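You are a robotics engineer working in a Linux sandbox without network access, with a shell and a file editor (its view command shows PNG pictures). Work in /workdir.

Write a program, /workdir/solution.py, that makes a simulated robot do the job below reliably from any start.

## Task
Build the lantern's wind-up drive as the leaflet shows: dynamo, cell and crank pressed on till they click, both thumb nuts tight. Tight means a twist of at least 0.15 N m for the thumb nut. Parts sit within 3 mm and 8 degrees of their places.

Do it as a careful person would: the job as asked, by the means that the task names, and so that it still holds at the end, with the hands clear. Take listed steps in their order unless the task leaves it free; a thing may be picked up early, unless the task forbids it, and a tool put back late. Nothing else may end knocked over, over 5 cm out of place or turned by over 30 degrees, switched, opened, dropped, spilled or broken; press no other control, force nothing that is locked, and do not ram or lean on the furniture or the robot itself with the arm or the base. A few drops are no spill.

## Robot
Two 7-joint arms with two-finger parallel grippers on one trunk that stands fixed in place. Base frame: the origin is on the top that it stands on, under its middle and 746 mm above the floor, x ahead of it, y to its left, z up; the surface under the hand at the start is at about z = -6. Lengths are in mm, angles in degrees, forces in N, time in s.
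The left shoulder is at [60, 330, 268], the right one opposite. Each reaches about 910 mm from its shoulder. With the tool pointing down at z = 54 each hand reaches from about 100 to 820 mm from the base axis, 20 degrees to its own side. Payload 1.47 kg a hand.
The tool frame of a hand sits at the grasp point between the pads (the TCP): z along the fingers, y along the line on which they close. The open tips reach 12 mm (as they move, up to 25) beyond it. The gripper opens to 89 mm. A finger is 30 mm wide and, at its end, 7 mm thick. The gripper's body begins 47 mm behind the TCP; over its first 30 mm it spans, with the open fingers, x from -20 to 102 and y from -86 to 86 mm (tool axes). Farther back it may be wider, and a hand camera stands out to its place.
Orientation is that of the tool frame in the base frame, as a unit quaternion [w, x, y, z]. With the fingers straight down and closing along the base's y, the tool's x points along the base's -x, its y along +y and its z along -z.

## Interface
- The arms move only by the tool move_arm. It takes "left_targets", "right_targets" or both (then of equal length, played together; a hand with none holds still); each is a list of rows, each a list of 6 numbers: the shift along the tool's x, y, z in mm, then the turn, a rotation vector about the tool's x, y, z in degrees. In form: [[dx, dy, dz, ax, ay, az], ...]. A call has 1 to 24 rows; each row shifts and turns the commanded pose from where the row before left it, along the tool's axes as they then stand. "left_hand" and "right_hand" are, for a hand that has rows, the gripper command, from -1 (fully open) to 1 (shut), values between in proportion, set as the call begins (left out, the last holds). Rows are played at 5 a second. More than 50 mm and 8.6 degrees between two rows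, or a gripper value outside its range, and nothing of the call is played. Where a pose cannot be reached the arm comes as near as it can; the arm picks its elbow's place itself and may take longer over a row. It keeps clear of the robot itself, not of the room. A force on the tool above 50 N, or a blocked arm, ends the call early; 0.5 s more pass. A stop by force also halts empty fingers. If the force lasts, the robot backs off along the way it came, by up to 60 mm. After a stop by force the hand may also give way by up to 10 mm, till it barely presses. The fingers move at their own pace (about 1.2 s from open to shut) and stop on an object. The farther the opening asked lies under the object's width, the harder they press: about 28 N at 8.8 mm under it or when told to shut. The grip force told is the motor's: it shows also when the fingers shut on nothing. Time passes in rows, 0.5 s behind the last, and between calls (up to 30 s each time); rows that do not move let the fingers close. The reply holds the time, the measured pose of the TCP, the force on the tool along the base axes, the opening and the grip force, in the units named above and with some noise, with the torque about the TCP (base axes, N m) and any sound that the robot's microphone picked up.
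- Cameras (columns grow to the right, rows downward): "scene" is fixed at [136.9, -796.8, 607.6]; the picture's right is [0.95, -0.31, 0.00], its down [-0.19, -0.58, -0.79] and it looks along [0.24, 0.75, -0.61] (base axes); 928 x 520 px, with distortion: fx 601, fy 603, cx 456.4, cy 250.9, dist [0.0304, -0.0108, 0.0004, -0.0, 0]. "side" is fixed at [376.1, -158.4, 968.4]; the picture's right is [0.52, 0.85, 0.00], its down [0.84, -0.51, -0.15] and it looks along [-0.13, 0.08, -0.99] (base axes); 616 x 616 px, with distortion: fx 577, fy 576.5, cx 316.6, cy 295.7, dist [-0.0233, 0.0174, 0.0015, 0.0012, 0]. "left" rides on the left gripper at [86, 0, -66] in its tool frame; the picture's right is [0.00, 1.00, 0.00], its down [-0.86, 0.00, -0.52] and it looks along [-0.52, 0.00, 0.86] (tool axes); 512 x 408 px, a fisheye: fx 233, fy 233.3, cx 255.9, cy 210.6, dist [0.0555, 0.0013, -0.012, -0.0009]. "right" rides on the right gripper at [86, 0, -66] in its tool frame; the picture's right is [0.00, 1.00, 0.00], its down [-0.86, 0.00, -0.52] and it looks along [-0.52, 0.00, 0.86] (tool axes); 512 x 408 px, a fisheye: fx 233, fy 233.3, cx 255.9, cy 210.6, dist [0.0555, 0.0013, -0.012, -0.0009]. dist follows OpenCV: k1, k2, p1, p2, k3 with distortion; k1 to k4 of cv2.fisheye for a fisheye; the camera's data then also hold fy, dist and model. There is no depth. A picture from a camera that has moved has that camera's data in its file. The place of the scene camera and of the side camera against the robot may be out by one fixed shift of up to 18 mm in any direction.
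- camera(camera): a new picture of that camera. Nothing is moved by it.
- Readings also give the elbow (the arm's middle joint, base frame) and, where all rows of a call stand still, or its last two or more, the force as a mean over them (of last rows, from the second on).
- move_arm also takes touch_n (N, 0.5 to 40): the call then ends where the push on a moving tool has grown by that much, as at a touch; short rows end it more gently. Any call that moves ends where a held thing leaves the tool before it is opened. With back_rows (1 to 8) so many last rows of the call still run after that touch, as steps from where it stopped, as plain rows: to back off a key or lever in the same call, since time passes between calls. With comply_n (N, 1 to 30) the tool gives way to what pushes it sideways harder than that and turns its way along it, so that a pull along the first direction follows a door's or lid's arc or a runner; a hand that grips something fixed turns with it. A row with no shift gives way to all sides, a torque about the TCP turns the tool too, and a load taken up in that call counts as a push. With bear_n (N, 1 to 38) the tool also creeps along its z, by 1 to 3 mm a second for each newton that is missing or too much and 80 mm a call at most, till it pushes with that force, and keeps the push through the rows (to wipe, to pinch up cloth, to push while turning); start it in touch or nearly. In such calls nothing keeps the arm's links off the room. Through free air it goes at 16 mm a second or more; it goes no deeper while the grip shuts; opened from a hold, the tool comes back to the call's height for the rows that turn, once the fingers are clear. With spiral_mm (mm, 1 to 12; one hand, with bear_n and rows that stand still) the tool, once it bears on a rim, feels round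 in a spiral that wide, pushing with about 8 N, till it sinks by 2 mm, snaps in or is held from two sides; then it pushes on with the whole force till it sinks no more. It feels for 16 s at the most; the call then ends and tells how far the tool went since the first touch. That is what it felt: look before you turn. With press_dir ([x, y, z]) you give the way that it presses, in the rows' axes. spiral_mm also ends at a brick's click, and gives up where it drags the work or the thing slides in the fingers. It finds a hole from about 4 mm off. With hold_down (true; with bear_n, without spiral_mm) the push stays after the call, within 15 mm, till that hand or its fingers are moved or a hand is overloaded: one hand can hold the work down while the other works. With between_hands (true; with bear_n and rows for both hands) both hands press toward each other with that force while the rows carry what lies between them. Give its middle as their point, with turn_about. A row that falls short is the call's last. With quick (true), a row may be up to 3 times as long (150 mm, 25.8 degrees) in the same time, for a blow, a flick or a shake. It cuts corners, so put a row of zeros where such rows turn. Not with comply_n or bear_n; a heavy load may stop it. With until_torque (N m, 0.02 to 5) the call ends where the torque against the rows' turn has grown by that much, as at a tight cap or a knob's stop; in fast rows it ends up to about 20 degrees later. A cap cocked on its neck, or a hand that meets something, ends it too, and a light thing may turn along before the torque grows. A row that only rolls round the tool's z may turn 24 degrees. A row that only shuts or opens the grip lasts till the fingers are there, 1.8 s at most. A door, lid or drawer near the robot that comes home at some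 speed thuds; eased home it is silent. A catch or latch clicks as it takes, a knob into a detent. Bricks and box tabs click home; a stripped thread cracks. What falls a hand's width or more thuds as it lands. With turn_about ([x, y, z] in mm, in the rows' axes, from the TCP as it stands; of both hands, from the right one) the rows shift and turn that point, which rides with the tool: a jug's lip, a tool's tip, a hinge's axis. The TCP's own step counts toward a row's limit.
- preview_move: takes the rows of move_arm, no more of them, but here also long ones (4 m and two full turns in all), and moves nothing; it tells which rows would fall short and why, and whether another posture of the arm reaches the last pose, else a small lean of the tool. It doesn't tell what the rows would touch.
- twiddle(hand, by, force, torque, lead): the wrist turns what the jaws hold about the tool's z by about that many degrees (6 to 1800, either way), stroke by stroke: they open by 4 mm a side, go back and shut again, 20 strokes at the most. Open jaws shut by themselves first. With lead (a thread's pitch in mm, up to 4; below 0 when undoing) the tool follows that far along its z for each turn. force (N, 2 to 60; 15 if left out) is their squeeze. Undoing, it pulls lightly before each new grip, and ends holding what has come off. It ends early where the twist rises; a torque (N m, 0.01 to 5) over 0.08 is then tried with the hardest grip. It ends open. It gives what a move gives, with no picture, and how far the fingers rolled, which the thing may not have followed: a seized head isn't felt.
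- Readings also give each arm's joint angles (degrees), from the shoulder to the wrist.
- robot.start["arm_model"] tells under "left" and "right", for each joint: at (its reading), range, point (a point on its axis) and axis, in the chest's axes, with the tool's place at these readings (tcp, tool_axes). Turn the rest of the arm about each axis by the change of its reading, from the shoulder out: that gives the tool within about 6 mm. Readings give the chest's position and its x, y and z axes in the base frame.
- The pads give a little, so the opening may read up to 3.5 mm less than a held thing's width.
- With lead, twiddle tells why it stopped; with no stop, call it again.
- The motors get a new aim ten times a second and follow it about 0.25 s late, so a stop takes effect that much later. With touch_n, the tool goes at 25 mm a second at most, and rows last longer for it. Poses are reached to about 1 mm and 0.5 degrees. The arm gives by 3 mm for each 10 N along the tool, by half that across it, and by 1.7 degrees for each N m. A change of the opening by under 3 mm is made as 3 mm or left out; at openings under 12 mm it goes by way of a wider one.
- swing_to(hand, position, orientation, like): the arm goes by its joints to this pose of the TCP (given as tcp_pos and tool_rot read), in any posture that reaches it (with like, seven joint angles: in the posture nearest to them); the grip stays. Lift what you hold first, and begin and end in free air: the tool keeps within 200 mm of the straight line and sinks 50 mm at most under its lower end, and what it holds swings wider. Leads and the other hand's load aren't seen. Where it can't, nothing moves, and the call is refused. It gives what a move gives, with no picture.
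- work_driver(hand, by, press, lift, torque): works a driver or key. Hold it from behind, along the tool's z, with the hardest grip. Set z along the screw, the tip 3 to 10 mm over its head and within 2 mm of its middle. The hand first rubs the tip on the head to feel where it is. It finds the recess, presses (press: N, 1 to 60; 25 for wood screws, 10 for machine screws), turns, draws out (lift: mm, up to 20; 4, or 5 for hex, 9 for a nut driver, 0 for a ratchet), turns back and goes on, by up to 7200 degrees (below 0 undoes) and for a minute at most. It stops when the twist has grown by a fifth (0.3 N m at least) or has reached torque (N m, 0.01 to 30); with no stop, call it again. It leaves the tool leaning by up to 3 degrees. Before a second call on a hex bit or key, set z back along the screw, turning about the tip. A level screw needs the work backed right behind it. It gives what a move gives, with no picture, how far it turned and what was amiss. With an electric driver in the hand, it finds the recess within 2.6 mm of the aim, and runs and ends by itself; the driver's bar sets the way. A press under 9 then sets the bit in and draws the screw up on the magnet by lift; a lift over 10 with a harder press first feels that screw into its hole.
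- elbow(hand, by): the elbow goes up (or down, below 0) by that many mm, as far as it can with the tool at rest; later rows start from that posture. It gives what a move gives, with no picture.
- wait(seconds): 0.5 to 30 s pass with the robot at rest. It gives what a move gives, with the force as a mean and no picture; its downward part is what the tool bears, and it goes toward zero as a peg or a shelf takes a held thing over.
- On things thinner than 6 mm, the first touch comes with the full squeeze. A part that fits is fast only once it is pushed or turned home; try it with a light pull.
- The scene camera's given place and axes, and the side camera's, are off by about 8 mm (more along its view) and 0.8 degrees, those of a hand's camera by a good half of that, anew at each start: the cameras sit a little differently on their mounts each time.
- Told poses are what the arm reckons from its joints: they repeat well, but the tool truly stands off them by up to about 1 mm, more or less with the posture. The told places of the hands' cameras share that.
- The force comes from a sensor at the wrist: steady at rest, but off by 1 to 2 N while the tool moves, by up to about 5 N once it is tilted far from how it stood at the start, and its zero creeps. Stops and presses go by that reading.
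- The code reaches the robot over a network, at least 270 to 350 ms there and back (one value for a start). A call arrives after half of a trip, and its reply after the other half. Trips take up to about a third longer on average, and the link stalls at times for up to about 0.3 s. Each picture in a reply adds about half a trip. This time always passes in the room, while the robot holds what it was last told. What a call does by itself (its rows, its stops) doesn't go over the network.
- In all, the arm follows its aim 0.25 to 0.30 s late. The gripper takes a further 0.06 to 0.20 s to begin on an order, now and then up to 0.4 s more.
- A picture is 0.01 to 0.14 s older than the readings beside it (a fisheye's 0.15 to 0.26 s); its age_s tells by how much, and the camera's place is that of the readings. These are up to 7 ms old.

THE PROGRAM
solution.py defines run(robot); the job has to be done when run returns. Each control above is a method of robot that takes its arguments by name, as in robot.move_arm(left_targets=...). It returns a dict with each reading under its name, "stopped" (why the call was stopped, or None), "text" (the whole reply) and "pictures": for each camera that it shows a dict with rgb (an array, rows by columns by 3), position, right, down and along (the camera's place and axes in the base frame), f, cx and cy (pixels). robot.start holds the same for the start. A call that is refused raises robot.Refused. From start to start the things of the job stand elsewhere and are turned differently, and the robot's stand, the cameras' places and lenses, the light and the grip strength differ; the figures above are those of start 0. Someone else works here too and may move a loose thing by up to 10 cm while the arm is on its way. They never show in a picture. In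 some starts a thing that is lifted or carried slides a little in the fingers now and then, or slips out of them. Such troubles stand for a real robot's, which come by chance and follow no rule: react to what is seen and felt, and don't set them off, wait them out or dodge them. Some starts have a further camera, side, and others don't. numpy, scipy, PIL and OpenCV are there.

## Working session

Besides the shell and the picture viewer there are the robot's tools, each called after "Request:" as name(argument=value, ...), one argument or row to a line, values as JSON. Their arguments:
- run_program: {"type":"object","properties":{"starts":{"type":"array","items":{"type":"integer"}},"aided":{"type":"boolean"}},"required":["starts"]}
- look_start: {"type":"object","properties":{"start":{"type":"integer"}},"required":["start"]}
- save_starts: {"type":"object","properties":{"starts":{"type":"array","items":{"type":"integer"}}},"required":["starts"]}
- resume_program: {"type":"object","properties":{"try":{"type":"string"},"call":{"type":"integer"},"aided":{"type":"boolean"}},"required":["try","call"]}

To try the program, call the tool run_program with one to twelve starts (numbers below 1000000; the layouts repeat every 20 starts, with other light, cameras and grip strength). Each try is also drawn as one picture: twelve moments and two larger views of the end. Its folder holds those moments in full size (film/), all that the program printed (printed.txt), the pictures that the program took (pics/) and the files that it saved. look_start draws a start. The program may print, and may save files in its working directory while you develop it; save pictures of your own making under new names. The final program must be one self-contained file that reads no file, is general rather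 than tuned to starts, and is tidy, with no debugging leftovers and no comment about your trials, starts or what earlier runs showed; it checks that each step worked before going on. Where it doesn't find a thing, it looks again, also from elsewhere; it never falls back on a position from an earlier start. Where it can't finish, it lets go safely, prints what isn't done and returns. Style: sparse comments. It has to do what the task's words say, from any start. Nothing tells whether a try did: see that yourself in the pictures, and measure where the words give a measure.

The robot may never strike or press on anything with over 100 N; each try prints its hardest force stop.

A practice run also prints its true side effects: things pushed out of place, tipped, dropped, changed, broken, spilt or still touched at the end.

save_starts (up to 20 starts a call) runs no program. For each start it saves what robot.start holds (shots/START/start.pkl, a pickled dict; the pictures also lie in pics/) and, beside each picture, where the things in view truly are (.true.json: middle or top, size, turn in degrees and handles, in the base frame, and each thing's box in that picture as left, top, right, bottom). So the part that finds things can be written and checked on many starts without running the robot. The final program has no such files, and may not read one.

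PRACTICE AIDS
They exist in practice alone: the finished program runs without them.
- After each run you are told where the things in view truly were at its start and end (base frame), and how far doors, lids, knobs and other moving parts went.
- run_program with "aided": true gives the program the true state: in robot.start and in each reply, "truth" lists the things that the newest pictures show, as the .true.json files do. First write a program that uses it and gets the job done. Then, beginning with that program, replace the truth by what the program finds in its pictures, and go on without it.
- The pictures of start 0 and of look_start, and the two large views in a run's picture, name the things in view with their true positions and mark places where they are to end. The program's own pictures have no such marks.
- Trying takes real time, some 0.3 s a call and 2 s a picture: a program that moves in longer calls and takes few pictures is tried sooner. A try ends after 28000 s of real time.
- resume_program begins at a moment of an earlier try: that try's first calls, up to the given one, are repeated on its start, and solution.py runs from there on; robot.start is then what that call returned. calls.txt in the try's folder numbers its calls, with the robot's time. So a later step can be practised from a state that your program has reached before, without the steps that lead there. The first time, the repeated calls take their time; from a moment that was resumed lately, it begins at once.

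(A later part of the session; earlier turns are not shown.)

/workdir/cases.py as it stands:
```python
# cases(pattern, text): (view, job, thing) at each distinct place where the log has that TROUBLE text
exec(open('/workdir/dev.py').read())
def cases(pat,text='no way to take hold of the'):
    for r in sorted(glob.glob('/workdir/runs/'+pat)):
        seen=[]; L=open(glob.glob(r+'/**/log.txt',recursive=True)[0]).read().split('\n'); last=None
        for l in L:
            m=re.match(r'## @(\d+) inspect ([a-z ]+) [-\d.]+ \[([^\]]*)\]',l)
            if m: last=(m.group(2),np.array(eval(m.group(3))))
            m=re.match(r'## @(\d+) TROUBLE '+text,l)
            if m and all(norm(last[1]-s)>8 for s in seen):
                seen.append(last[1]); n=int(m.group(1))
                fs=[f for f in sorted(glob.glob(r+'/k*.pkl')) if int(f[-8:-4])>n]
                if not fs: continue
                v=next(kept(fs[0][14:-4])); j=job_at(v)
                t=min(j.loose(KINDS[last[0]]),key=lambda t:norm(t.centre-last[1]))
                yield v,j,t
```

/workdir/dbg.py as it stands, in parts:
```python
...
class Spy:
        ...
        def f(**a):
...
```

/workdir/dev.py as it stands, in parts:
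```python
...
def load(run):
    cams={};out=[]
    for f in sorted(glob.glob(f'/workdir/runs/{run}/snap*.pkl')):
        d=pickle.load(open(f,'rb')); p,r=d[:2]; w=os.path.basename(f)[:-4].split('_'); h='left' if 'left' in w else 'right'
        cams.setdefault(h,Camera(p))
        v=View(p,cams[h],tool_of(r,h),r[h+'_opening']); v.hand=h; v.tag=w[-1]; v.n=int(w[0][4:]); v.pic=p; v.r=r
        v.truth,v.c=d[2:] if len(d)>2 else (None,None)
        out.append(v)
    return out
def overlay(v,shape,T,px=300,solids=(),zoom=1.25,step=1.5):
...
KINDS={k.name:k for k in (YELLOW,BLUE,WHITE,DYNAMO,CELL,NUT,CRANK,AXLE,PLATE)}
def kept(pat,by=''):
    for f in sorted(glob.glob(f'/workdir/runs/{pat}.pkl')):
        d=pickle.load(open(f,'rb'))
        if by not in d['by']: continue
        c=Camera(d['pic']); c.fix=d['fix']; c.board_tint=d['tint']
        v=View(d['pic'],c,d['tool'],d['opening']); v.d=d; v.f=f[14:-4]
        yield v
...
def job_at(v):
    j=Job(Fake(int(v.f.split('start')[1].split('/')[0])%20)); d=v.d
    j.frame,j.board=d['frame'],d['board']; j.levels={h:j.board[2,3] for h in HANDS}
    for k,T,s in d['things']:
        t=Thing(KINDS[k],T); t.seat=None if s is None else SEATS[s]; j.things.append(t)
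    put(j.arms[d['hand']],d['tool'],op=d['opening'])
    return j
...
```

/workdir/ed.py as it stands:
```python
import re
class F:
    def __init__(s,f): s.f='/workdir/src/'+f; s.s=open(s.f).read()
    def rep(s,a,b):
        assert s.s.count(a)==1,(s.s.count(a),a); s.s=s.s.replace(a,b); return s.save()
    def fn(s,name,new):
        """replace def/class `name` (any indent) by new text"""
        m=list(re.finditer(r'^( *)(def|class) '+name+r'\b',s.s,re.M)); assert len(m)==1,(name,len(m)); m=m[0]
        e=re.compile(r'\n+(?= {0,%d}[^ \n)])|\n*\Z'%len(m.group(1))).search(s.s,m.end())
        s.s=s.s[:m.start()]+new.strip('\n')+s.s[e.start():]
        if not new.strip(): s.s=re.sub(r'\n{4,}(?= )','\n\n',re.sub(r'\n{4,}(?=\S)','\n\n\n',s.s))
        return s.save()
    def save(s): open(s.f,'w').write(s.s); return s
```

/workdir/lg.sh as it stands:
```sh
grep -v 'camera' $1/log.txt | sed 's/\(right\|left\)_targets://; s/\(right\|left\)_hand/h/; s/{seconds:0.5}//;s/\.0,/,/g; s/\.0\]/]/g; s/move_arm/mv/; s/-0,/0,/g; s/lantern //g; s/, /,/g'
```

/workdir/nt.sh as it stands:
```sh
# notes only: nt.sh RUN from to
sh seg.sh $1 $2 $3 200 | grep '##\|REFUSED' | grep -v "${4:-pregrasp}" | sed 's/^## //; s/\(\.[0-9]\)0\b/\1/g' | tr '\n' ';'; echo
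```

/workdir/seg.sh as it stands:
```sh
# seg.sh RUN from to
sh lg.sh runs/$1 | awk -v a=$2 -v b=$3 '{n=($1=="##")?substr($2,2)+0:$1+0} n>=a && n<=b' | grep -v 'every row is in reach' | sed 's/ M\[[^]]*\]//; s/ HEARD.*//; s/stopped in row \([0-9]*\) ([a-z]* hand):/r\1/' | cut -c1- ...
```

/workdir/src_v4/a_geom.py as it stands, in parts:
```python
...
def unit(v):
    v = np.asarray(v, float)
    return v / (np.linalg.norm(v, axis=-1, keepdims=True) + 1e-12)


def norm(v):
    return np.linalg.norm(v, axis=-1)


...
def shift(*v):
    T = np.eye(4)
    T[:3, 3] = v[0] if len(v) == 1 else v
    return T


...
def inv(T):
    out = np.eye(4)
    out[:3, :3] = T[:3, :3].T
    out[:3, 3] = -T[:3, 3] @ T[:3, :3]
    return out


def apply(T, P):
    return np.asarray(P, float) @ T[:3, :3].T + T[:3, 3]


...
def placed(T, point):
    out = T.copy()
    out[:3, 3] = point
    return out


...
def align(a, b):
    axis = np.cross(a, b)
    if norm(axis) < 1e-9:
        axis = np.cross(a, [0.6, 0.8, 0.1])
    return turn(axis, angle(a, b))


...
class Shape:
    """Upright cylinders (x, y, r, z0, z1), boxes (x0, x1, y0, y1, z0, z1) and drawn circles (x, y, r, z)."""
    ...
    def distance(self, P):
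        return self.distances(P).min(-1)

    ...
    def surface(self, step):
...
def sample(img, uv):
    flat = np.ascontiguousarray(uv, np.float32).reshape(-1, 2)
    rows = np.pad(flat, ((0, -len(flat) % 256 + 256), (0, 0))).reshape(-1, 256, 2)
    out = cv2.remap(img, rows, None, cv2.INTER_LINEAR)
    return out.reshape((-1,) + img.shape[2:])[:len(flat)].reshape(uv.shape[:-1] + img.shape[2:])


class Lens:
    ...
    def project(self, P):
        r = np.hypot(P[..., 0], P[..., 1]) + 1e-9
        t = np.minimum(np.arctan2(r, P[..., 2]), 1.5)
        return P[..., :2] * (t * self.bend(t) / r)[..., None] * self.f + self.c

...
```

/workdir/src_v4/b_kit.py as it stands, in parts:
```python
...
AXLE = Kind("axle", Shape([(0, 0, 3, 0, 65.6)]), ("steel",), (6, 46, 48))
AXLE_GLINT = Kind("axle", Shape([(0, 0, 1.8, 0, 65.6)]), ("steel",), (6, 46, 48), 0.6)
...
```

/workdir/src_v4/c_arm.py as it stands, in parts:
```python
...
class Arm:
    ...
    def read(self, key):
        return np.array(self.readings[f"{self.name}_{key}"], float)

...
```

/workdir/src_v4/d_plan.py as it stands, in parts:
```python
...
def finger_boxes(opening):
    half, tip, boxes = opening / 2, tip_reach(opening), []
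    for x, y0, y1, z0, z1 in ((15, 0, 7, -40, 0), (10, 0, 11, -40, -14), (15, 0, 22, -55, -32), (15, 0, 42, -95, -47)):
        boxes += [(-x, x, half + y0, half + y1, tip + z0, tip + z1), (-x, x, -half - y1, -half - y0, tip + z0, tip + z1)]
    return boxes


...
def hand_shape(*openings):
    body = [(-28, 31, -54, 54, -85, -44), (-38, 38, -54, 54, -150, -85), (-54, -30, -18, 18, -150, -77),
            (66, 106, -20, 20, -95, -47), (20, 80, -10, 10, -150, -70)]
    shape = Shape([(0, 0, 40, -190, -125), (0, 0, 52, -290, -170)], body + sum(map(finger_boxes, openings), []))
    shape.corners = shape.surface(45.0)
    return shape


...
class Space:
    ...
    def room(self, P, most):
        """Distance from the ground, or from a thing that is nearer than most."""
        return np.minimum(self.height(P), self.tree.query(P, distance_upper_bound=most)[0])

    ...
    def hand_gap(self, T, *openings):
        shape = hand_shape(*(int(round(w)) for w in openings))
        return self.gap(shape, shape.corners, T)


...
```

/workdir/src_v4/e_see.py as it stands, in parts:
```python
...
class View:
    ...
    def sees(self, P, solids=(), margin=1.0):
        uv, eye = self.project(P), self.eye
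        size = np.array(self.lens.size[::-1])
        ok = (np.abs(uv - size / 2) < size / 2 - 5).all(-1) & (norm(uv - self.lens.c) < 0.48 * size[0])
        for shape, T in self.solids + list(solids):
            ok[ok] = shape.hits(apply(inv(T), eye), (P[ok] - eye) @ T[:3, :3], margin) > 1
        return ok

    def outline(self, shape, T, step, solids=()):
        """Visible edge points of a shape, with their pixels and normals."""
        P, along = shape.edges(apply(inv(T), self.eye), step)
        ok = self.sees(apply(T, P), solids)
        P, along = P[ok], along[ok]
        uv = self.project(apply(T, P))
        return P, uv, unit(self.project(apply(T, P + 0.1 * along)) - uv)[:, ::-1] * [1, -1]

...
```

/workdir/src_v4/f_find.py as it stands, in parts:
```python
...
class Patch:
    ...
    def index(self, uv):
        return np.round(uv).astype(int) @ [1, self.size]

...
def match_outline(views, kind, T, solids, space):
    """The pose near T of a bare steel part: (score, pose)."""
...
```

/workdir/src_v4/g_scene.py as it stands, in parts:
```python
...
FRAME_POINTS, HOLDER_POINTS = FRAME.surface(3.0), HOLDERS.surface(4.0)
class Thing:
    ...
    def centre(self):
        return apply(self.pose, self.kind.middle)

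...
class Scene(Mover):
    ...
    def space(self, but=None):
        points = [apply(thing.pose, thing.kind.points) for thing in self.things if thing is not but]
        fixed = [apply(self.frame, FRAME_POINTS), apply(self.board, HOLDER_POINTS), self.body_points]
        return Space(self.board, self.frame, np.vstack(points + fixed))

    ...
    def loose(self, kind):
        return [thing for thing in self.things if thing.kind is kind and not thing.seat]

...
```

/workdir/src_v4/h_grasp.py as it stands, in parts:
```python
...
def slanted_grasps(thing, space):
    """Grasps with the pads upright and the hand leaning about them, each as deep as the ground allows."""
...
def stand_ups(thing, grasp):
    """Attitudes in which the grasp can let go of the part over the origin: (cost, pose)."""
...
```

View /tmp/a.png

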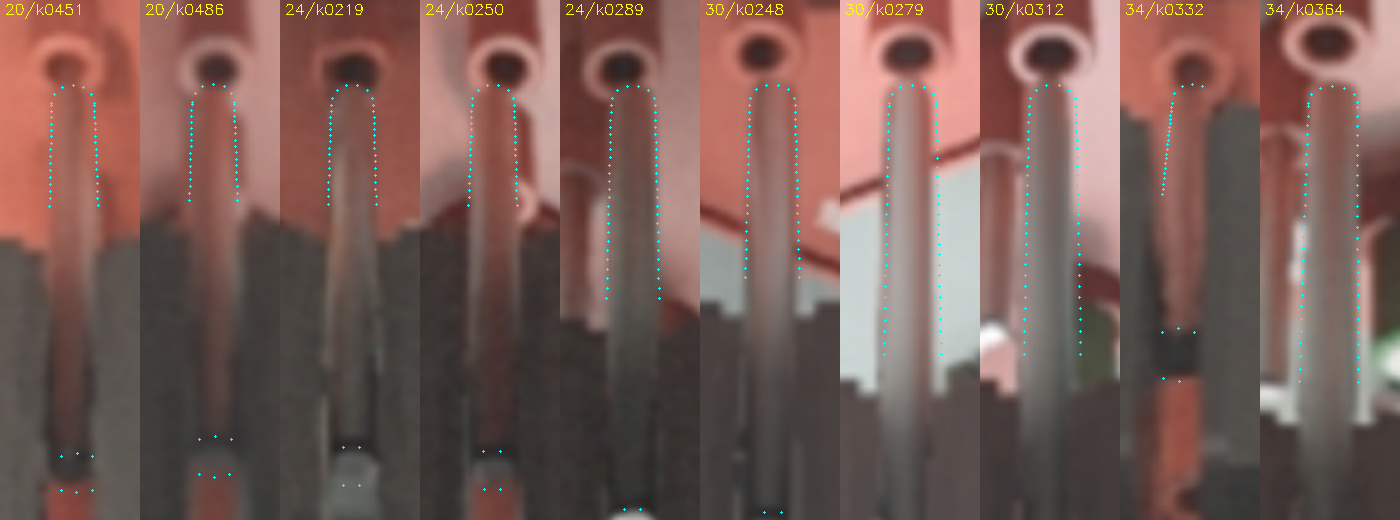

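```bash
cd /workdir && sh nt.sh 014_start21 690 1100 'frame\|seated\|press' | cut -c1-6000; echo; sh nt.sh 014_start22 560 1330 'frame\|probe\|push' | cut -c1-6000
```

```text
@701 inspect crank 0.62 [318.93,-206.71,15.1] 163.23 [0.57,-0.44,0.03] -0.49;@701 TROUBLE no way to take hold of the crank;@721 inspect crank 0.66 [318.37,-205.97,14.71] 162.75 [-0.56,0.74,-0.18] -0.57;@721 TROUBLE no way to take hold of the crank;@737 inspect crank 0.64 [318.35,-205.95,14.49] 162.9 [-0.02,0.02,-0.23] -0.83;@737 TROUBLE no way to take hold of the crank;@752 inspect crank 0.71 [317.6,-205.65,14.7] 163.7 [-0.75,0.3,0.21] -0.81;@752 TROUBLE no way to take hold of the crank;@767 inspect crank 0.73 [317.9,-205.62,14.74] 164.17 [0.3,0.02,0.05] -0.88;@767 TROUBLE no way to take hold of the crank;@782 inspect crank 0.73 [317.82,-205.72,14.8] 164.1 [-0.09,-0.09,0.06] -0.8;@791 plan crank left False [2.44,8.7,0.92] lean 10.0 64.1 left 90.0;@791 pregrasp crank 227 0.43 [-0.11,-0.85,-0.0];@793 TROUBLE something is in the way at the crank;@810 inspect crank 0.58 [318.18,-207.03,14.83] 164.21 [0.47,-0.45,-0.17] -1.02;@815 plan crank left False [2.69,11.06,0.94] lean 10.11 64.28 left 90.0;@815 pregrasp crank 247 0.46 [-0.47,0.04,-0.0];@817 TROUBLE something is in the way at the crank;@834 inspect crank 0.58 [318.0,-207.34,14.66] 163.99 [0.29,-0.36,-0.18] -1.11;@839 plan crank left False [3.05,14.72,1.11] lean 20.0 53.99 left 90.0;@839 pregrasp crank 244 0.38 [0.02,-0.14,0.0];@841 TROUBLE something is in the way at the crank;@858 inspect crank 0.55 [318.31,-207.02,14.86] 162.61 [0.28,0.46,0.2] -0.66;@863 plan crank left False [3.42,21.03,0.9] lean 10.28 62.77 left 90.0;@863 pregrasp crank 247 0.42 [-0.11,-0.13,-0.0];@865 TROUBLE something is in the way at the crank;@885 inspect crank 0.59 [317.98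,-206.53,14.64] 164.2 [-0.21,0.61,-0.01] -1.0;@890 plan crank right False [2.01,11.02,0.26] lean 45.02 29.29 left 90.0;@890 pregrasp crank 168 0.42 [0.02,-0.61,0.0];@914 inspect crank -0.12 [320.47,-266.73,36.52] 31.62 [-11.28,-6.73,-3.83] 9.49;@914 TROUBLE the crank is not where it was;@935 identify crank 0.55 [[306.88,-273.78,14.89],163.59];@951 inspect crank 0.66 [306.78,-274.42,14.61] 163.33 [-0.11,-0.65,-0.48] -0.99;@956 plan crank left False [3.22,0.08,1.62] lean 10.08 63.37 left 90.0;@956 pregrasp crank 246 0.45 [-0.02,-0.0,0.0];@962 TROUBLE the crank slipped out;@983 identify crank 0.47 [[321.06,-259.96,15.28],163.53];@997 inspect crank 0.55 [321.23,-260.64,14.88] 162.66 [0.17,-0.69,-0.6] -0.69;@1002 plan crank left False [3.11,0.08,0.79] lean 10.02 62.67 left 90.0;@1002 pregrasp crank 247 0.49 [-0.25,0.37,-0.0];@1009 TROUBLE the crank slipped out;@1029 identify crank 0.62 [[330.56,-283.47,14.66],94.04];@1039 inspect crank 0.93 [330.6,-283.2,13.76] 87.68 [0.04,0.27,-0.9] -1.45;@1043 plan crank right False [2.58,0.09,0.34] lean 33.3 33.06 left 21.62;@1043 pregrasp crank 202 0.49 [-0.28,-0.39,0.0];@1063 inspect crank 0.77 [333.95,-265.22,21.0] 3.0 [1.37,-5.53,-2.28] 0.21;@1067 plan crank right True [0.0,0.38,0.0] lean 0.0 0.0 left 0.0;@1067 pregrasp crank 172 0.5 [0.92,-1.02,-0.0];@1080 entry [-0.01,0.63,6.18] [-0.52,0.15,-0.1];@1082 push [-0.64,0.21,6.08] [-0.11,0.08,-0.18];@1085 probe [1.15,0.76,3.48] [0.22,-0.07,0.39];@1086 down [0.87,1.18,1.48] [0.22,-0.07,0.39];

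@563 entry [-0.42,0.27,25.91] [-0.17,-0.14,0.17];@629 entry [-0.53,-0.25,16.71] [0.16,-0.15,0.02];@696 TROUBLE the top plate does not find its place;@724 inspect top plate 0.59 [179.88,9.14,21.24] 0.0 [-0.3,0.98,-0.52] -0.0;@728 plan top plate right True [2.0,3.02,0.08] lean 10.0 10.0 left 0.0;@728 pregrasp top plate 395 0.65 [0.14,-0.07,0.0];@739 entry [0.46,0.16,26.14] [0.0,-0.06,0.01];@804 entry [-0.49,-0.29,17.73] [-0.14,0.33,0.03];@870 TROUBLE the top plate does not find its place;@900 inspect top plate 0.49 [180.91,9.02,21.44] 0.0 [0.69,-0.54,0.07] -0.0;@906 plan top plate left True [2.0,3.04,0.1] lean 10.0 10.0 left 0.0;@906 pregrasp top plate 397 0.67 [-1.1,-0.16,0.0];@917 entry [-0.33,-0.48,25.16] [0.25,0.08,0.45];@975 entry [0.15,0.88,23.56] [0.15,-0.2,0.16];@976 TROUBLE the top plate slipped out;@995 identify top plate 0.18 False;@1007 identify top plate 0.56 [[286.33,39.0,43.03],19.29];@1016 inspect top plate 0.62 [285.64,39.17,43.74] 19.7 [-0.69,0.17,0.71] 0.13;@1024 plan top plate left True [2.62,4.02,0.0] lean 19.7 0.0 left 0.0;@1024 pregrasp top plate 413 0.58 [0.55,-0.25,-0.0];@1026 TROUBLE something is in the way at the top plate;@1043 inspect top plate 0.37 [286.02,38.83,43.45] 19.98 [-0.17,-0.08,-0.49] -0.94;@1048 plan top plate left True [2.12,5.83,0.1] lean 29.98 10.0 left 0.0;@1048 pregrasp top plate 352 0.78 [-0.91,-0.09,0.0];@1050 TROUBLE something is in the way at the top plate;@1067 inspect top plate 0.57 [285.95,38.1,43.84] 20.0 [0.83,-0.64,0.39] -0.58;@1071 plan top plate left True [2.72,8.8,0.0] lean 20.0 0.0 left 0.0;@1071 pregrasp top plate 382 0.81 [-0.77,0.39,0.0];@1073 TROUBLE something is in the way at the top plate;@1090 inspect top plate 0.6 [285.92,38.23,43.44] 19.96 [0.74,-0.26,-0.41] -0.95;@1094 plan top plate left True [4.76,7.09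,0.06] lean 9.97 10.0 left 0.0;@1094 pregrasp top plate 409 0.56 [0.23,0.17,0.0];@1096 TROUBLE something is in the way at the top plate;@1114 inspect top plate 0.45 [286.04,38.89,43.46] 19.93 [-0.11,0.49,0.03] -0.86;@1118 plan top plate left True [4.14,8.46,0.4] lean 49.92 30.0 left 0.0;@1118 pregrasp top plate 326 0.63 [0.26,-0.39,0.0];@1120 TROUBLE something is in the way at the top plate;@1137 inspect top plate 0.39 [286.17,38.8,43.61] 20.02 [-0.14,0.31,0.14] -0.8;@1142 plan top plate left True [6.67,6.95,0.15] lean 9.99 30.0 left 0.0;@1142 pregrasp top plate 390 0.78 [-0.57,-0.31,0.0];@1150 TROUBLE the top plate slipped out;@1170 identify top plate 0.46 [[249.6,32.72,9.44],0.0];@1179 inspect top plate 0.54 [250.4,32.5,9.44] 0.0 [0.8,-0.22,-0.0] -0.0;@1183 plan top plate left True [2.6,3.79,0.0] lean 0.0 0.0 left 0.0;@1183 pregrasp top plate 395 0.83 [-1.06,-0.58,0.0];@1195 entry [0.62,-0.09,11.51] [-0.03,-0.16,0.26];@1196 down [0.84,0.64,0.31] [-0.03,-0.16,0.26];@1199 seated top plate 1 0.66 [0.0,0.08,1.58] -0.04;@1208 inspect thumb nut 1.05 [407.0,6.35,11.96] 2.53 [-0.86,-0.74,-0.55] -1.0;@1213 plan thumb nut left True [0.0,1.37,1.39] lean 0.0 0.0 left 0.0;@1213 pregrasp thumb nut 102 0.53 [0.38,0.39,-0.0];@1225 entry [-0.44,0.33,6.11] [0.09,0.14,-0.25];@1229 seated thumb nut 1 0.55 [0.0,-0.0,4.87] 90.0;@1235 seated thumb nut 1 0.58 [-0.02,0.0,2.14] 0.0;@1242 seated thumb nut 1 0.6 [-0.01,-0.02,0.66] -0.0;@1251 twists -0.03 [0.0,0.17,0.2,0.21];@1254 seated thumb nut 1 0.53 [-0.02,-0.02,0.37] -0.0;@1266 inspect thumb nut 0.96 [399.84,-261.72,9.67] 91.19 [0.0,0.8,0.3] -0.15;@1270 plan thumb nut right False [1.03,0.57,0.23] lean 45.0 5.57 left 39.43;@1270 pregrasp thumb nut 102 0.53 [-0.14,-0.62,0.0];@1289 inspect thumb nut 1.24 [379.67,-196.58,12.26] 3.06 [-1.78,6.79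,-6.7] -0.61;@1295 plan thumb nut right True [0.0,0.05,1.46] lean 0.0 0.0 left 0.0;@1295 pregrasp thumb nut 102 0.58 [0.31,-0.23,-0.0];@1307 entry [0.76,0.37,9.91] [-0.03,-0.01,-0.04];
```

```bash
cd /workdir && sh nt.sh 014_start22 490 566 'frame\|probe\|push' | cut -c1-1500; cat > /tmp/s.py <<'E'
exec(open('dev.py').read())
ims=[]
def ov(pat,name,px=440,zoom=1.15):
    v=next(kept(pat)); T=[T for k,T,s in v.d['things'] if k==name][0]
    im=overlay(v,KINDS[name].shape,T,px,zoom=zoom,step=2); cv2.putText(im,v.f[9:],(4,14),0,0.5,(255,255,0),1); ims.append(im)
ov('014_start22/k0728','top plate'); ov('014_start22/k1024','top plate'); ov('014_start22/k1048','top plate')
ov('014_start21/k0791','crank',zoom=2.5); ov('014_start21/k0810','crank',zoom=2.5); ov('014_start20/k0132','cell',zoom=3)
c=3
cv2.imwrite('/tmp/a.png',np.vstack([np.hstack(ims[i:i+c]) for i in range(0,len(ims),c)])[...,::-1])
E
python3 - < /tmp/s.py; sh seg.sh 014_start22 1024 1026;  sh seg.sh 014_start22 1049 1050; sh seg.sh 014_start21 792 793; sh seg.sh 014_start21 816 817;sh seg.sh 014_start20 133 134; sh seg.sh 014_start20 159 160
```

```text
@496 entry [0.06,-0.5,20.33] [0.4,0.0,-0.28];@497 down [-0.52,0.25,0.53] [0.4,0.0,-0.28];@500 seated white gear 1 0.55 [0.0,0.08,-0.92] 105.0;@510 inspect top plate 0.7 [181.05,8.21,21.24] 0.0 [-0.53,0.6,0.0] 0.0;@515 plan top plate right True [0.0,0.0,0.0] lean 0.0 0.0 left 0.0;@515 pregrasp top plate 395 0.84 [-0.23,0.28,0.0];@521 TROUBLE the top plate slipped out;@538 identify top plate 0.69 [[180.61,9.16,21.24],0.0];@547 inspect top plate 0.57 [180.32,8.72,21.24] 0.0 [-0.29,-0.44,-0.0] -0.0;@552 plan top plate right True [0.0,1.25,0.0] lean 0.0 0.0 left 0.0;@552 pregrasp top plate 395 0.7 [0.15,-0.52,0.0];@563 entry [-0.42,0.27,25.91] [-0.17,-0.14,0.17];
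## @1024 plan top plate left True [2.62,4.02,0.00] lean 19.70 0.00 left 0.00
## @1024 pregrasp top plate 413 0.58 [0.55,-0.25,-0.00]
1025 l mv {touch_n:5,[-1.9,-0.2,7.7,-0.3,0,-0.5]} t1983.6 p[280.9,33.5,113.6] F[-0.6,0.2,0.6] o39.2 g0.0 
1026 l mv {touch_n:5,[-16.4,0.5,44.3,0.2,0.1,0.1]} t1986.7 p[281.2,32.4,70.3] F[-1.3,-0.2,2.2] o39.2 g0.1 q[-2,9,64,141,-35,50,140] r10 TOUCH
## @1026 TROUBLE something is in the way at the top plate
1049 l mv {touch_n:5,[5,0.1,5.4,-0.1,-0.3,0]} t2043.8 p[280.9,33.3,113.9] F[-0.6,-0.1,0.7] o34.8 g0.1 
1050 l mv {touch_n:5,[24.6,-0.8,41.4,0.3,0.2,-0.1]} t2047.0 p[280,32.2,70.2] F[-1.1,-0.2,1.6] o34.8 g0.2 q[21,12,46,136,-40,60,-32] r10 TOUCH
## @1050 TROUBLE something is in the way at the top plate
792 l mv {touch_n:5,[0.8,-2.2,7.7,-0.4,0.1,-0.3]} t2094.9 p[321.9,-207.1,66] F[-0.5,-0.6,-0.9] o24.4 g0.0 
793 l mv {touch_n:5,[5.9,0.4,30.6,0.3,-0.1,0.1]} t2097.3 p[321.2,-208.2,44.1] F[-1,-0.6,-0.5] o24.4 g0.5 r7 TOUCH
## @793 TROUBLE something is in the way at the crank
816 l mv {touch_n:5,[2,0.2,6.9,-0.2,0.3,0.1]} t2173.9 p[325.4,-208.1,66.8] F[-0.2,-0.7,-1.2] o25.6 g0.0 
817 l mv {touch_n:5,[5.5,-0.3,30.9,0.1,-0.1,0.2]} t2176.2 p[324.7,-207.3,43.8] F[-0.3,-1.1,-1] o25.6 g0.1 r7 TOUCH
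## @817 TROUBLE something is in the way at the crank
133 r mv {touch_n:5,[-0.8,-1.1,9.3,0.1,-0.1,-0.1]} t307.6 p[288.8,130.5,42.9] F[-0.2,-0.4,-0.6] o48.5 g0.1 
134 r mv {touch_n:5,[0.3,0.2,19.6,0.2,-0.1,-0.1]} t309.6 p[289.4,131.3,28.7] F[-0.3,-0.1,-0.6] o48.5 g0.0 r4 TOUCH
## @134 TROUBLE something is in the way at the cell
159 l mv {touch_n:5,[2.9,-0.8,7.5,-0.1,0,-0.1]} t388.6 p[290.9,126,46.4] F[-0.2,-0.3,-0.1] o47.9 g0.0 
160 l mv {touch_n:5,[6.6,-0.4,18.7,0,-0.1,-0.1]} t390.5 p[291,126.2,32.9] F[-0.1,-0.6,1] o47.9 g0.2 r4 TOUCH
## @160 TROUBLE something is in the way at the cell
```

View /tmp/a.png

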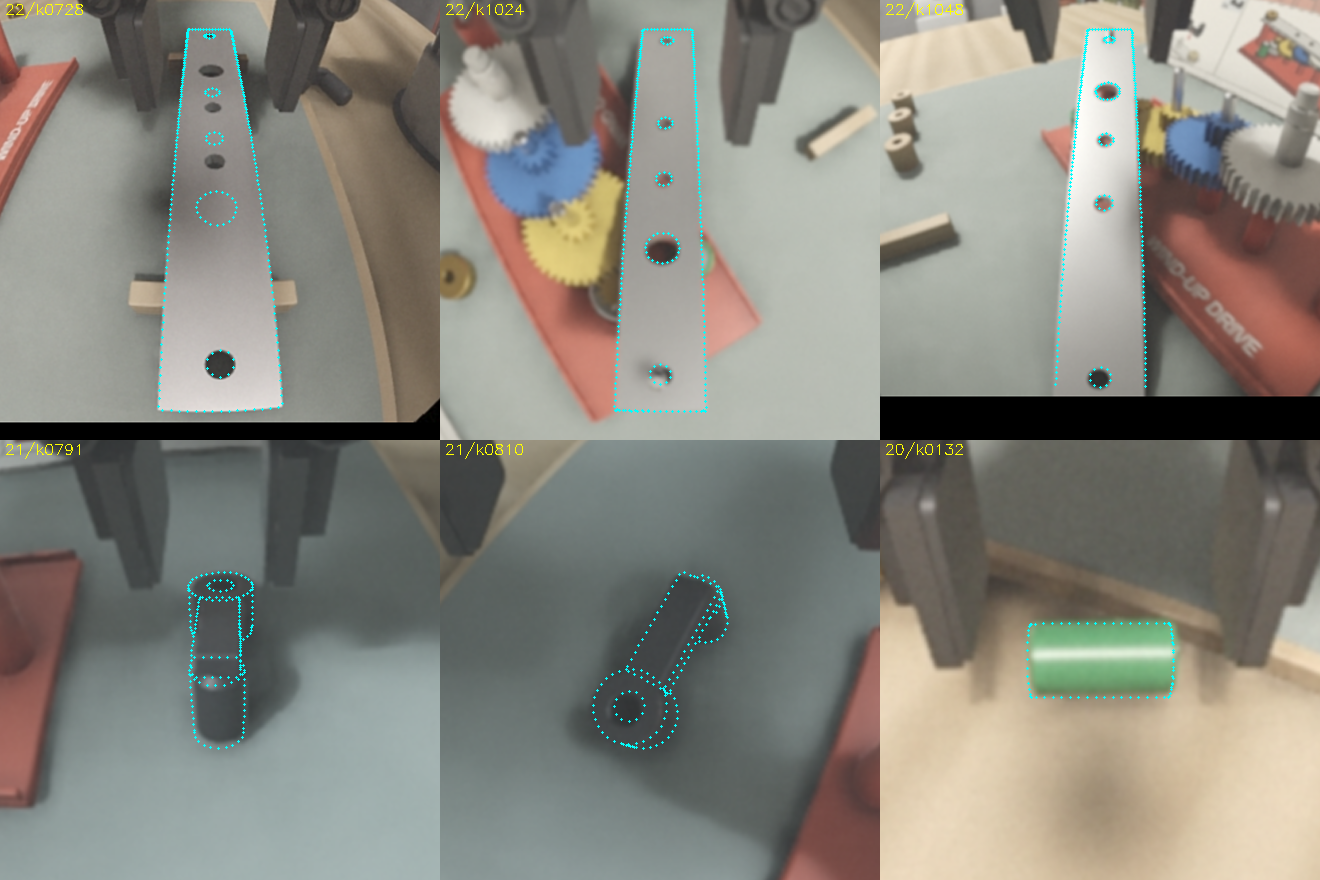

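```bash
cd /workdir && cat > /tmp/s.py <<'E'
exec(open('cases.py').read())
for pat,name,p in (('014_start22/k1024','top plate',[281.2,32.4,70.3]),('014_start22/k1048','top plate',[280,32.2,70.2]),('014_start21/k0791','crank',[321.2,-208.2,44.1]),('014_start20/k0132','cell',[289.4,131.3,28.7]),('014_start20/k0158','cell',[291,126.2,32.9])):
    v=next(kept(pat)); j=job_at(v); T=placed(v.tool,p); H=hand_shape(round(v.d['opening'])); t=j.loose(KINDS[name])[0]
    print(pat,{x.kind.name:round(g,1) for x in j.things if (g:=H.distance(apply(inv(T)@x.pose,x.kind.points)).min())<15},'frame %.1f'%H.distance(apply(inv(T)@j.frame,FRAME_POINTS)).min(),np.round(j.space(t).hand_gap(T,v.d['opening']),1))
    if name=='cell': print(apply(inv(j.board)@T,Shape(boxes=finger_boxes(v.d['opening'])[:2]).surface(50))[:,0].max())
v=next(kept('014_start20/k0132')); j=job_at(v)
im=cv2.resize(v.img.astype(np.uint8),None,fx=2,fy=2)
for q in v.outline(Shape(boxes=[(-260,260,-200,330,-9,0)]),j.board,2)[1]: cv2.circle(im,tuple(np.round(q*2+.5).astype(int)),1,(0,255,255),-1)
cv2.imwrite('/tmp/a.png',im[200:600,200:850,::-1])
for v,j,t in cases('014_start21'):
    sp=j.space(t); print(v.f,t.centre,t.tilt,[(x.kind.name,x.centre.round()) for x in j.things if not x.seat])
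    gs=list(slanted_grasps(t,sp)); print(len(gs),[(w,sum(g.width==w for g in gs),sum(g.width==w and len(list(stand_ups(t,g)))>0 for g in gs)) for w in (53,15.5,20)])
E
python3 - < /tmp/s.py
```

```text
014_start22/k1024 {'axle': np.float64(10.1), 'yellow gear': np.float64(4.9), 'blue gear': np.float64(1.9), 'white gear': np.float64(3.9), 'top plate': np.float64(3.9)} frame 20.0 [ 1.9 29.4]
014_start22/k1048 {'axle': np.float64(10.1), 'yellow gear': np.float64(5.6), 'blue gear': np.float64(4.1), 'white gear': np.float64(6.2), 'top plate': np.float64(1.7)} frame 23.1 [ 4.1 28.3]
014_start21/k0791 {'top plate': np.float64(3.7), 'thumb nut': np.float64(4.9), 'crank': np.float64(-0.7)} frame 8.9 [ 3.7 10.5]
014_start20/k0132 {'cell': np.float64(6.7)} frame 156.5 [20.  2.]
-261.80949657213836
014_start20/k0158 {'cell': np.float64(6.8)} frame 69.5 [16.9  1.7]
-250.27516893497858
014_start21/k0667 [ 318.06 -206.29   14.45] 164.03449051247878 [('crank', array([ 318., -206.,   14.]))]
126 [(53, 0, 0), (15.5, 0, 0), (20, 126, 31)]
```

View /tmp/a.png

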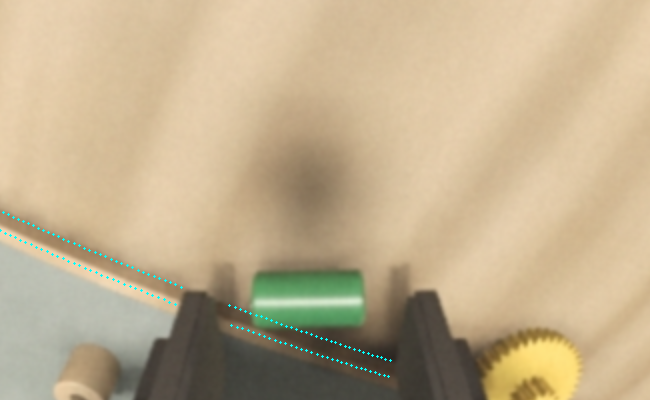

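```bash
cd /workdir && cat > steel.py <<'E'
# triples(pat): (views, job, thing, true?) for each axle inspection
exec(open('/workdir/dev.py').read())
def triples(pats,name='axle',most=3):
  for pat in pats:
    for r in sorted(glob.glob('/workdir/runs/'+pat)):
        run=r[14:]; L=open(glob.glob(r+'/**/log.txt',recursive=True)[0]).read(); seen=[]
        fs=sorted(glob.glob(r+'/k*.pkl')); ns=[int(f[-8:-4]) for f in fs]
        for m in re.finditer(r'## @(\d+) inspect '+name+r' ([-\d.]+) \[([^\]]*)\] ([\d.]+) \[([^\]]*)\]',L):
            n=int(m.group(1)); c=np.array(eval(m.group(3))); c0=c-eval(m.group(5))
            if sum(norm(c-s)<10 for s in seen)>=most: continue
            seen.append(c); i=ns.index(n)
            vs=[next(kept(f[14:-4])) for f in fs[i-2:i+1]]; j=job_at(vs[-1])
            t=min(j.loose(KINDS[name]),key=lambda t:norm(t.centre-c0))
            tr=[np.array(x['centre'],float) for v in vs for x in v.d['truth'] or [] if x['name']==name and 'centre' in x]
            t.true=min(tr,key=lambda p:norm(p-c)) if tr else None; t.score=float(m.group(2)); t.c=c
            yield vs,j,t
E
cat > /tmp/s.py <<'E'
exec(open('steel.py').read())
out=[]
for vs,j,t in triples(['013_*','014_start2[05]','014_start34'],most=2):
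    if t.tilt<5 and t.score>0.3 and 'start20' not in vs[0].f: continue
    solids=j.solids(t); sp=j.space(t)
    sc,T=match_outline(vs,AXLE,t.pose,solids,sp)
    out.append((vs[-1].f,sc,T,t.true))
pickle.dump(out,open('/tmp/ax.pkl','wb')); print(len(out))
E
time python3 - < /tmp/s.py
```

```text
107
real	1m36.093s
user	1m40.590s
sys	0m6.113s
```

```bash
cd /workdir && cat > /tmp/s.py <<'E'
exec(open('steel.py').read())
R={f:(sc,T,tr) for f,sc,T,tr in pickle.load(open('/tmp/ax.pkl','rb'))}
ims=[];good=[]
for vs,j,t in triples(['013_*','014_start2[05]','014_start34'],most=2):
    if vs[-1].f not in R: continue
    sc,T,tr=R[vs[-1].f]; c=apply(T,AXLE.middle); e=norm(tr-c) if tr is not None else -1
    if 0<=e<2.6 and sc>0.3: good.append(round(sc,2)); continue
    if sc<0.15 and (e>15 or e<0): continue
    im=overlay(vs[0],AXLE.shape,T,175,zoom=1.5,step=5); cv2.putText(im,vs[-1].f[9:].replace('/k0',' ')+' %.2f e%.0f'%(sc,e),(2,12),0,0.42,(255,255,0),1); ims.append(im)
print(len(ims),sorted(good))
c=8; ims+=[0*ims[0]]*(-len(ims)%c)
cv2.imwrite('/tmp/a.png',np.vstack([np.hstack(ims[i:i+c]) for i in range(0,len(ims),c)])[...,::-1])
E
time python3 - < /tmp/s.py | sed 's/np.float64//g'
```

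```text
49 [(0.32), (0.32), (0.36), (0.36), (0.37), (0.38), (0.38), (0.4), (0.47), (0.48), (0.49), (0.49), (0.49), (0.51), (0.52), (0.52), (0.52), (0.53), (0.53), (0.56), (0.56), (0.56), (0.59), (0.59), (0.63), (0.64), (0.65), (0.72)]
real	0m1.800s
user	0m1.758s
sys	0m0.232s
```

View /tmp/a.png

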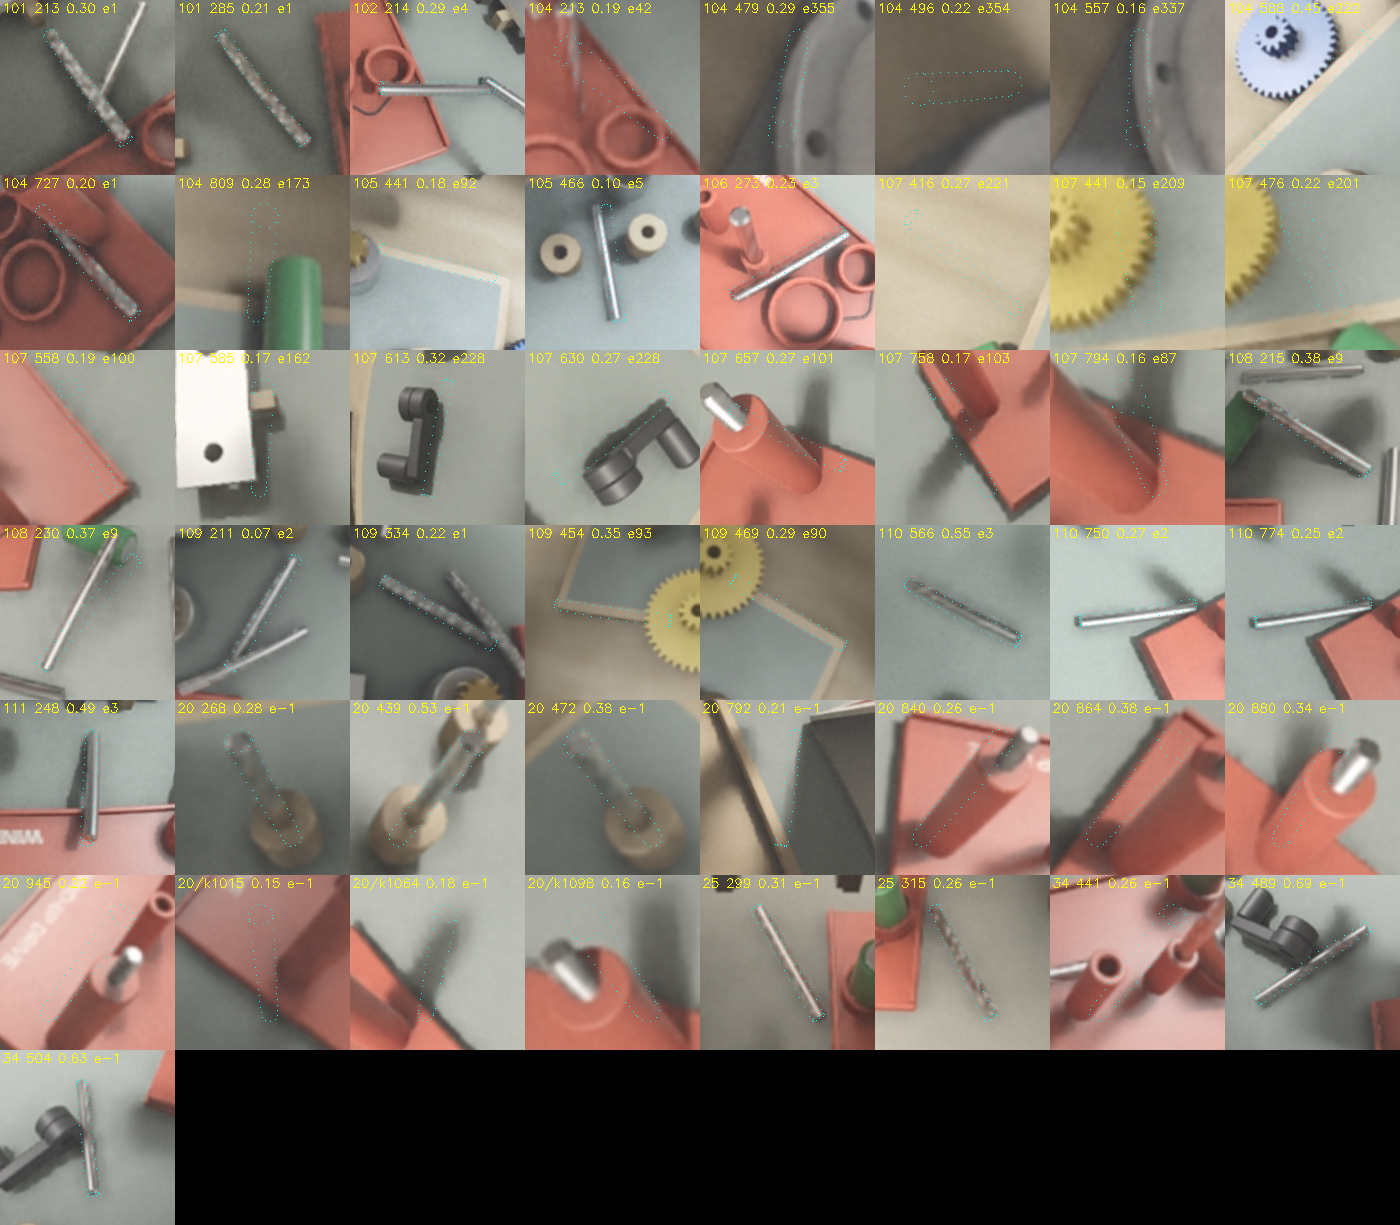

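```bash
cd /workdir && cat > /tmp/e.py <<'E'
from ed import F
f=F('f_find.py')
f.fn('look_of','''
def glint(views, centres, ways, solids):
    """For each lying axle, how clearly a pale streak runs along it and stops at its ends."""
    along, across = np.arange(-44, 45, 2.0), np.array([-4.5, -3.5, -2.5, 0, 2.5, 3.5, 4.5])
    P, inside = centres[:, None] + along[:, None] * ways[:, None], np.abs(along) < AXLE.height / 2
    streak = shown = 0
    for view in views:
        side = unit(np.cross(ways, view.eye - centres))[:, None, None]
        blue = sample(view.img, view.project(P[:, :, None] + across[:, None] * side))[..., 2]
        blue = np.log(ndimage.gaussian_filter1d(blue, 0.8, axis=1) + 5)
        ridge = blue[..., 3] - np.maximum(blue[..., :3].min(-1), blue[..., 4:].min(-1))
        seen = view.sees(P + 3 * Z, solids)
        streak, shown = streak + seen * np.tanh(np.maximum(ridge - 0.03, 0) / 0.2), shown + seen
    on, *ends = (streak[:, part].sum(1) / (shown[:, part].sum(1) + 0.3 * part.sum())
                 for part in (inside, ~inside & (along < 0), ~inside & (along > 0)))
    return on - 0.5 * sum(ends)


def match_rod(views, ends, solids, space):
    """The pose of a lying axle near a line, with something under each of its halves: (score, pose)."""
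    rng, halves = np.random.default_rng(0), np.outer([-1, 1], np.arange(0, 33, 4.0))[..., None]
    best = (ends.mean(0) + np.outer([-0.5, 0.5], AXLE.height * unit(ends[1] - ends[0])))[None]
    for spread in (6, 4, 3, 2, 1.5, 1, 0.5):
        moves = spread * (rng.normal(size=(250, 1, 3)) + 0.6 * rng.normal(size=(250, 2, 3)))
        moves += spread * rng.normal(size=(250, 1, 1)) * unit(best[0, 1] - best[0, 0])
        tries = np.vstack([best, best[rng.integers(len(best), size=250)] + rng.uniform(size=(250, 1, 1)) * moves])
        centres, ways = tries.mean(1), unit(tries[:, 1] - tries[:, 0])
        gaps = space.room(centres[:, None, None] + halves * ways[:, None, None], 20).min(2) - AXLE.width / 2
        scores = glint(views, centres + 0.7 * Z, ways, solids) - 0.04 * np.minimum(np.abs(gaps), 2 + 0.2 * gaps).sum(1)
        best = tries[np.argsort(-scores)[:8]]
    return scores.max(), shift(best[0].mean(0)) @ align(Z, best[0, 1] - best[0, 0]) @ shift(-AXLE.middle)


def look_of(kind, T):
    return AXLE_GLINT if kind is AXLE and abs(T[2, 2]) < 0.9 else kind
''')
E
python3 /tmp/e.py 2>&1 || PYTHONPATH=. python3 /tmp/e.py
cat > /tmp/s.py <<'E'
exec(open('steel.py').read())
R={f:(sc,T,tr) for f,sc,T,tr in pickle.load(open('/tmp/ax.pkl','rb'))}
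ims=[];good=[];bad=[];t0=time.time();n=0
for vs,j,t in triples(['013_*','014_start2[05]','014_start34'],most=2):
    if vs[-1].f not in R or t.tilt<3: continue
    _,_,tr=R[vs[-1].f]
    if 'start25' in vs[0].f: tr=np.array([297,-38,8.])
    if 'start34' in vs[0].f: tr=np.array([231,132,9.])
    sc,T=match_rod(vs,apply(t.pose,[0*Z,65.6*Z]),j.solids(t),j.space(t)); n+=1
    c=apply(T,AXLE.middle); e=norm(tr-c) if tr is not None else 99
    (good if e<10 else bad).append([sc,*((c-tr)@np.array([T[:3,2],unit(np.cross(Z,T[:3,2])),Z]).T if e<10 else [0,0,0])])
    if e<2.6 and sc>0.45 or e>10 and sc<0.25: continue
    im=overlay(vs[0],AXLE.shape,T,175,zoom=1.5,step=5); cv2.putText(im,vs[-1].f[9:].replace('/k0',' ')+' %.2f e%.0f'%(sc,e),(2,12),0,0.42,(255,255,0),1); ims.append(im)
good=np.array(good); print((time.time()-t0)/n,np.sort(good[:,0]),np.sort(np.array(bad)[:,0]),good.mean(0),good.std(0))
c=8; ims+=[0*ims[0]]*(-len(ims)%c)
cv2.imwrite('/tmp/a.png',np.vstack([np.hstack(ims[i:i+c]) for i in range(0,len(ims),c)])[...,::-1])
E
cp /tmp/s.py rodtest.py; time python3 - < /tmp/s.py | sed 's/np.float64//g'
```

```text
0.8918561959266662 [0.32 0.36 0.41 0.42 0.43 0.44 0.44 0.46 0.47 0.51 0.51 0.51 0.53 0.54 0.54 0.54 0.55 0.56 0.57 0.58 0.58 0.6  0.61 0.62 0.63 0.64 0.64 0.67 0.7  0.7  0.71 0.72 0.77
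 0.77 0.78 0.8  0.8  0.81 0.83 0.84] [-0.17 -0.08  0.07  0.09  0.11  0.13  0.14  0.15  0.16  0.18  0.18  0.21  0.21  0.21  0.22  0.22  0.22  0.24  0.25  0.26  0.26  0.27  0.27  0.29  0.29  0.3   0.3   0.31
  0.32  0.32  0.32  0.33  0.37  0.37  0.38  0.4   0.42  0.42  0.43  0.44  0.45  0.46  0.47  0.47  0.48  0.49  0.49  0.49  0.49  0.49  0.49  0.5   0.5   0.52  0.52  0.57
  0.57  0.61  0.63  0.64] [0.6  0.26 0.01 0.51] [0.14 1.91 1.03 1.44]
real	1m29.730s
user	1m28.300s
sys	0m1.562s
```

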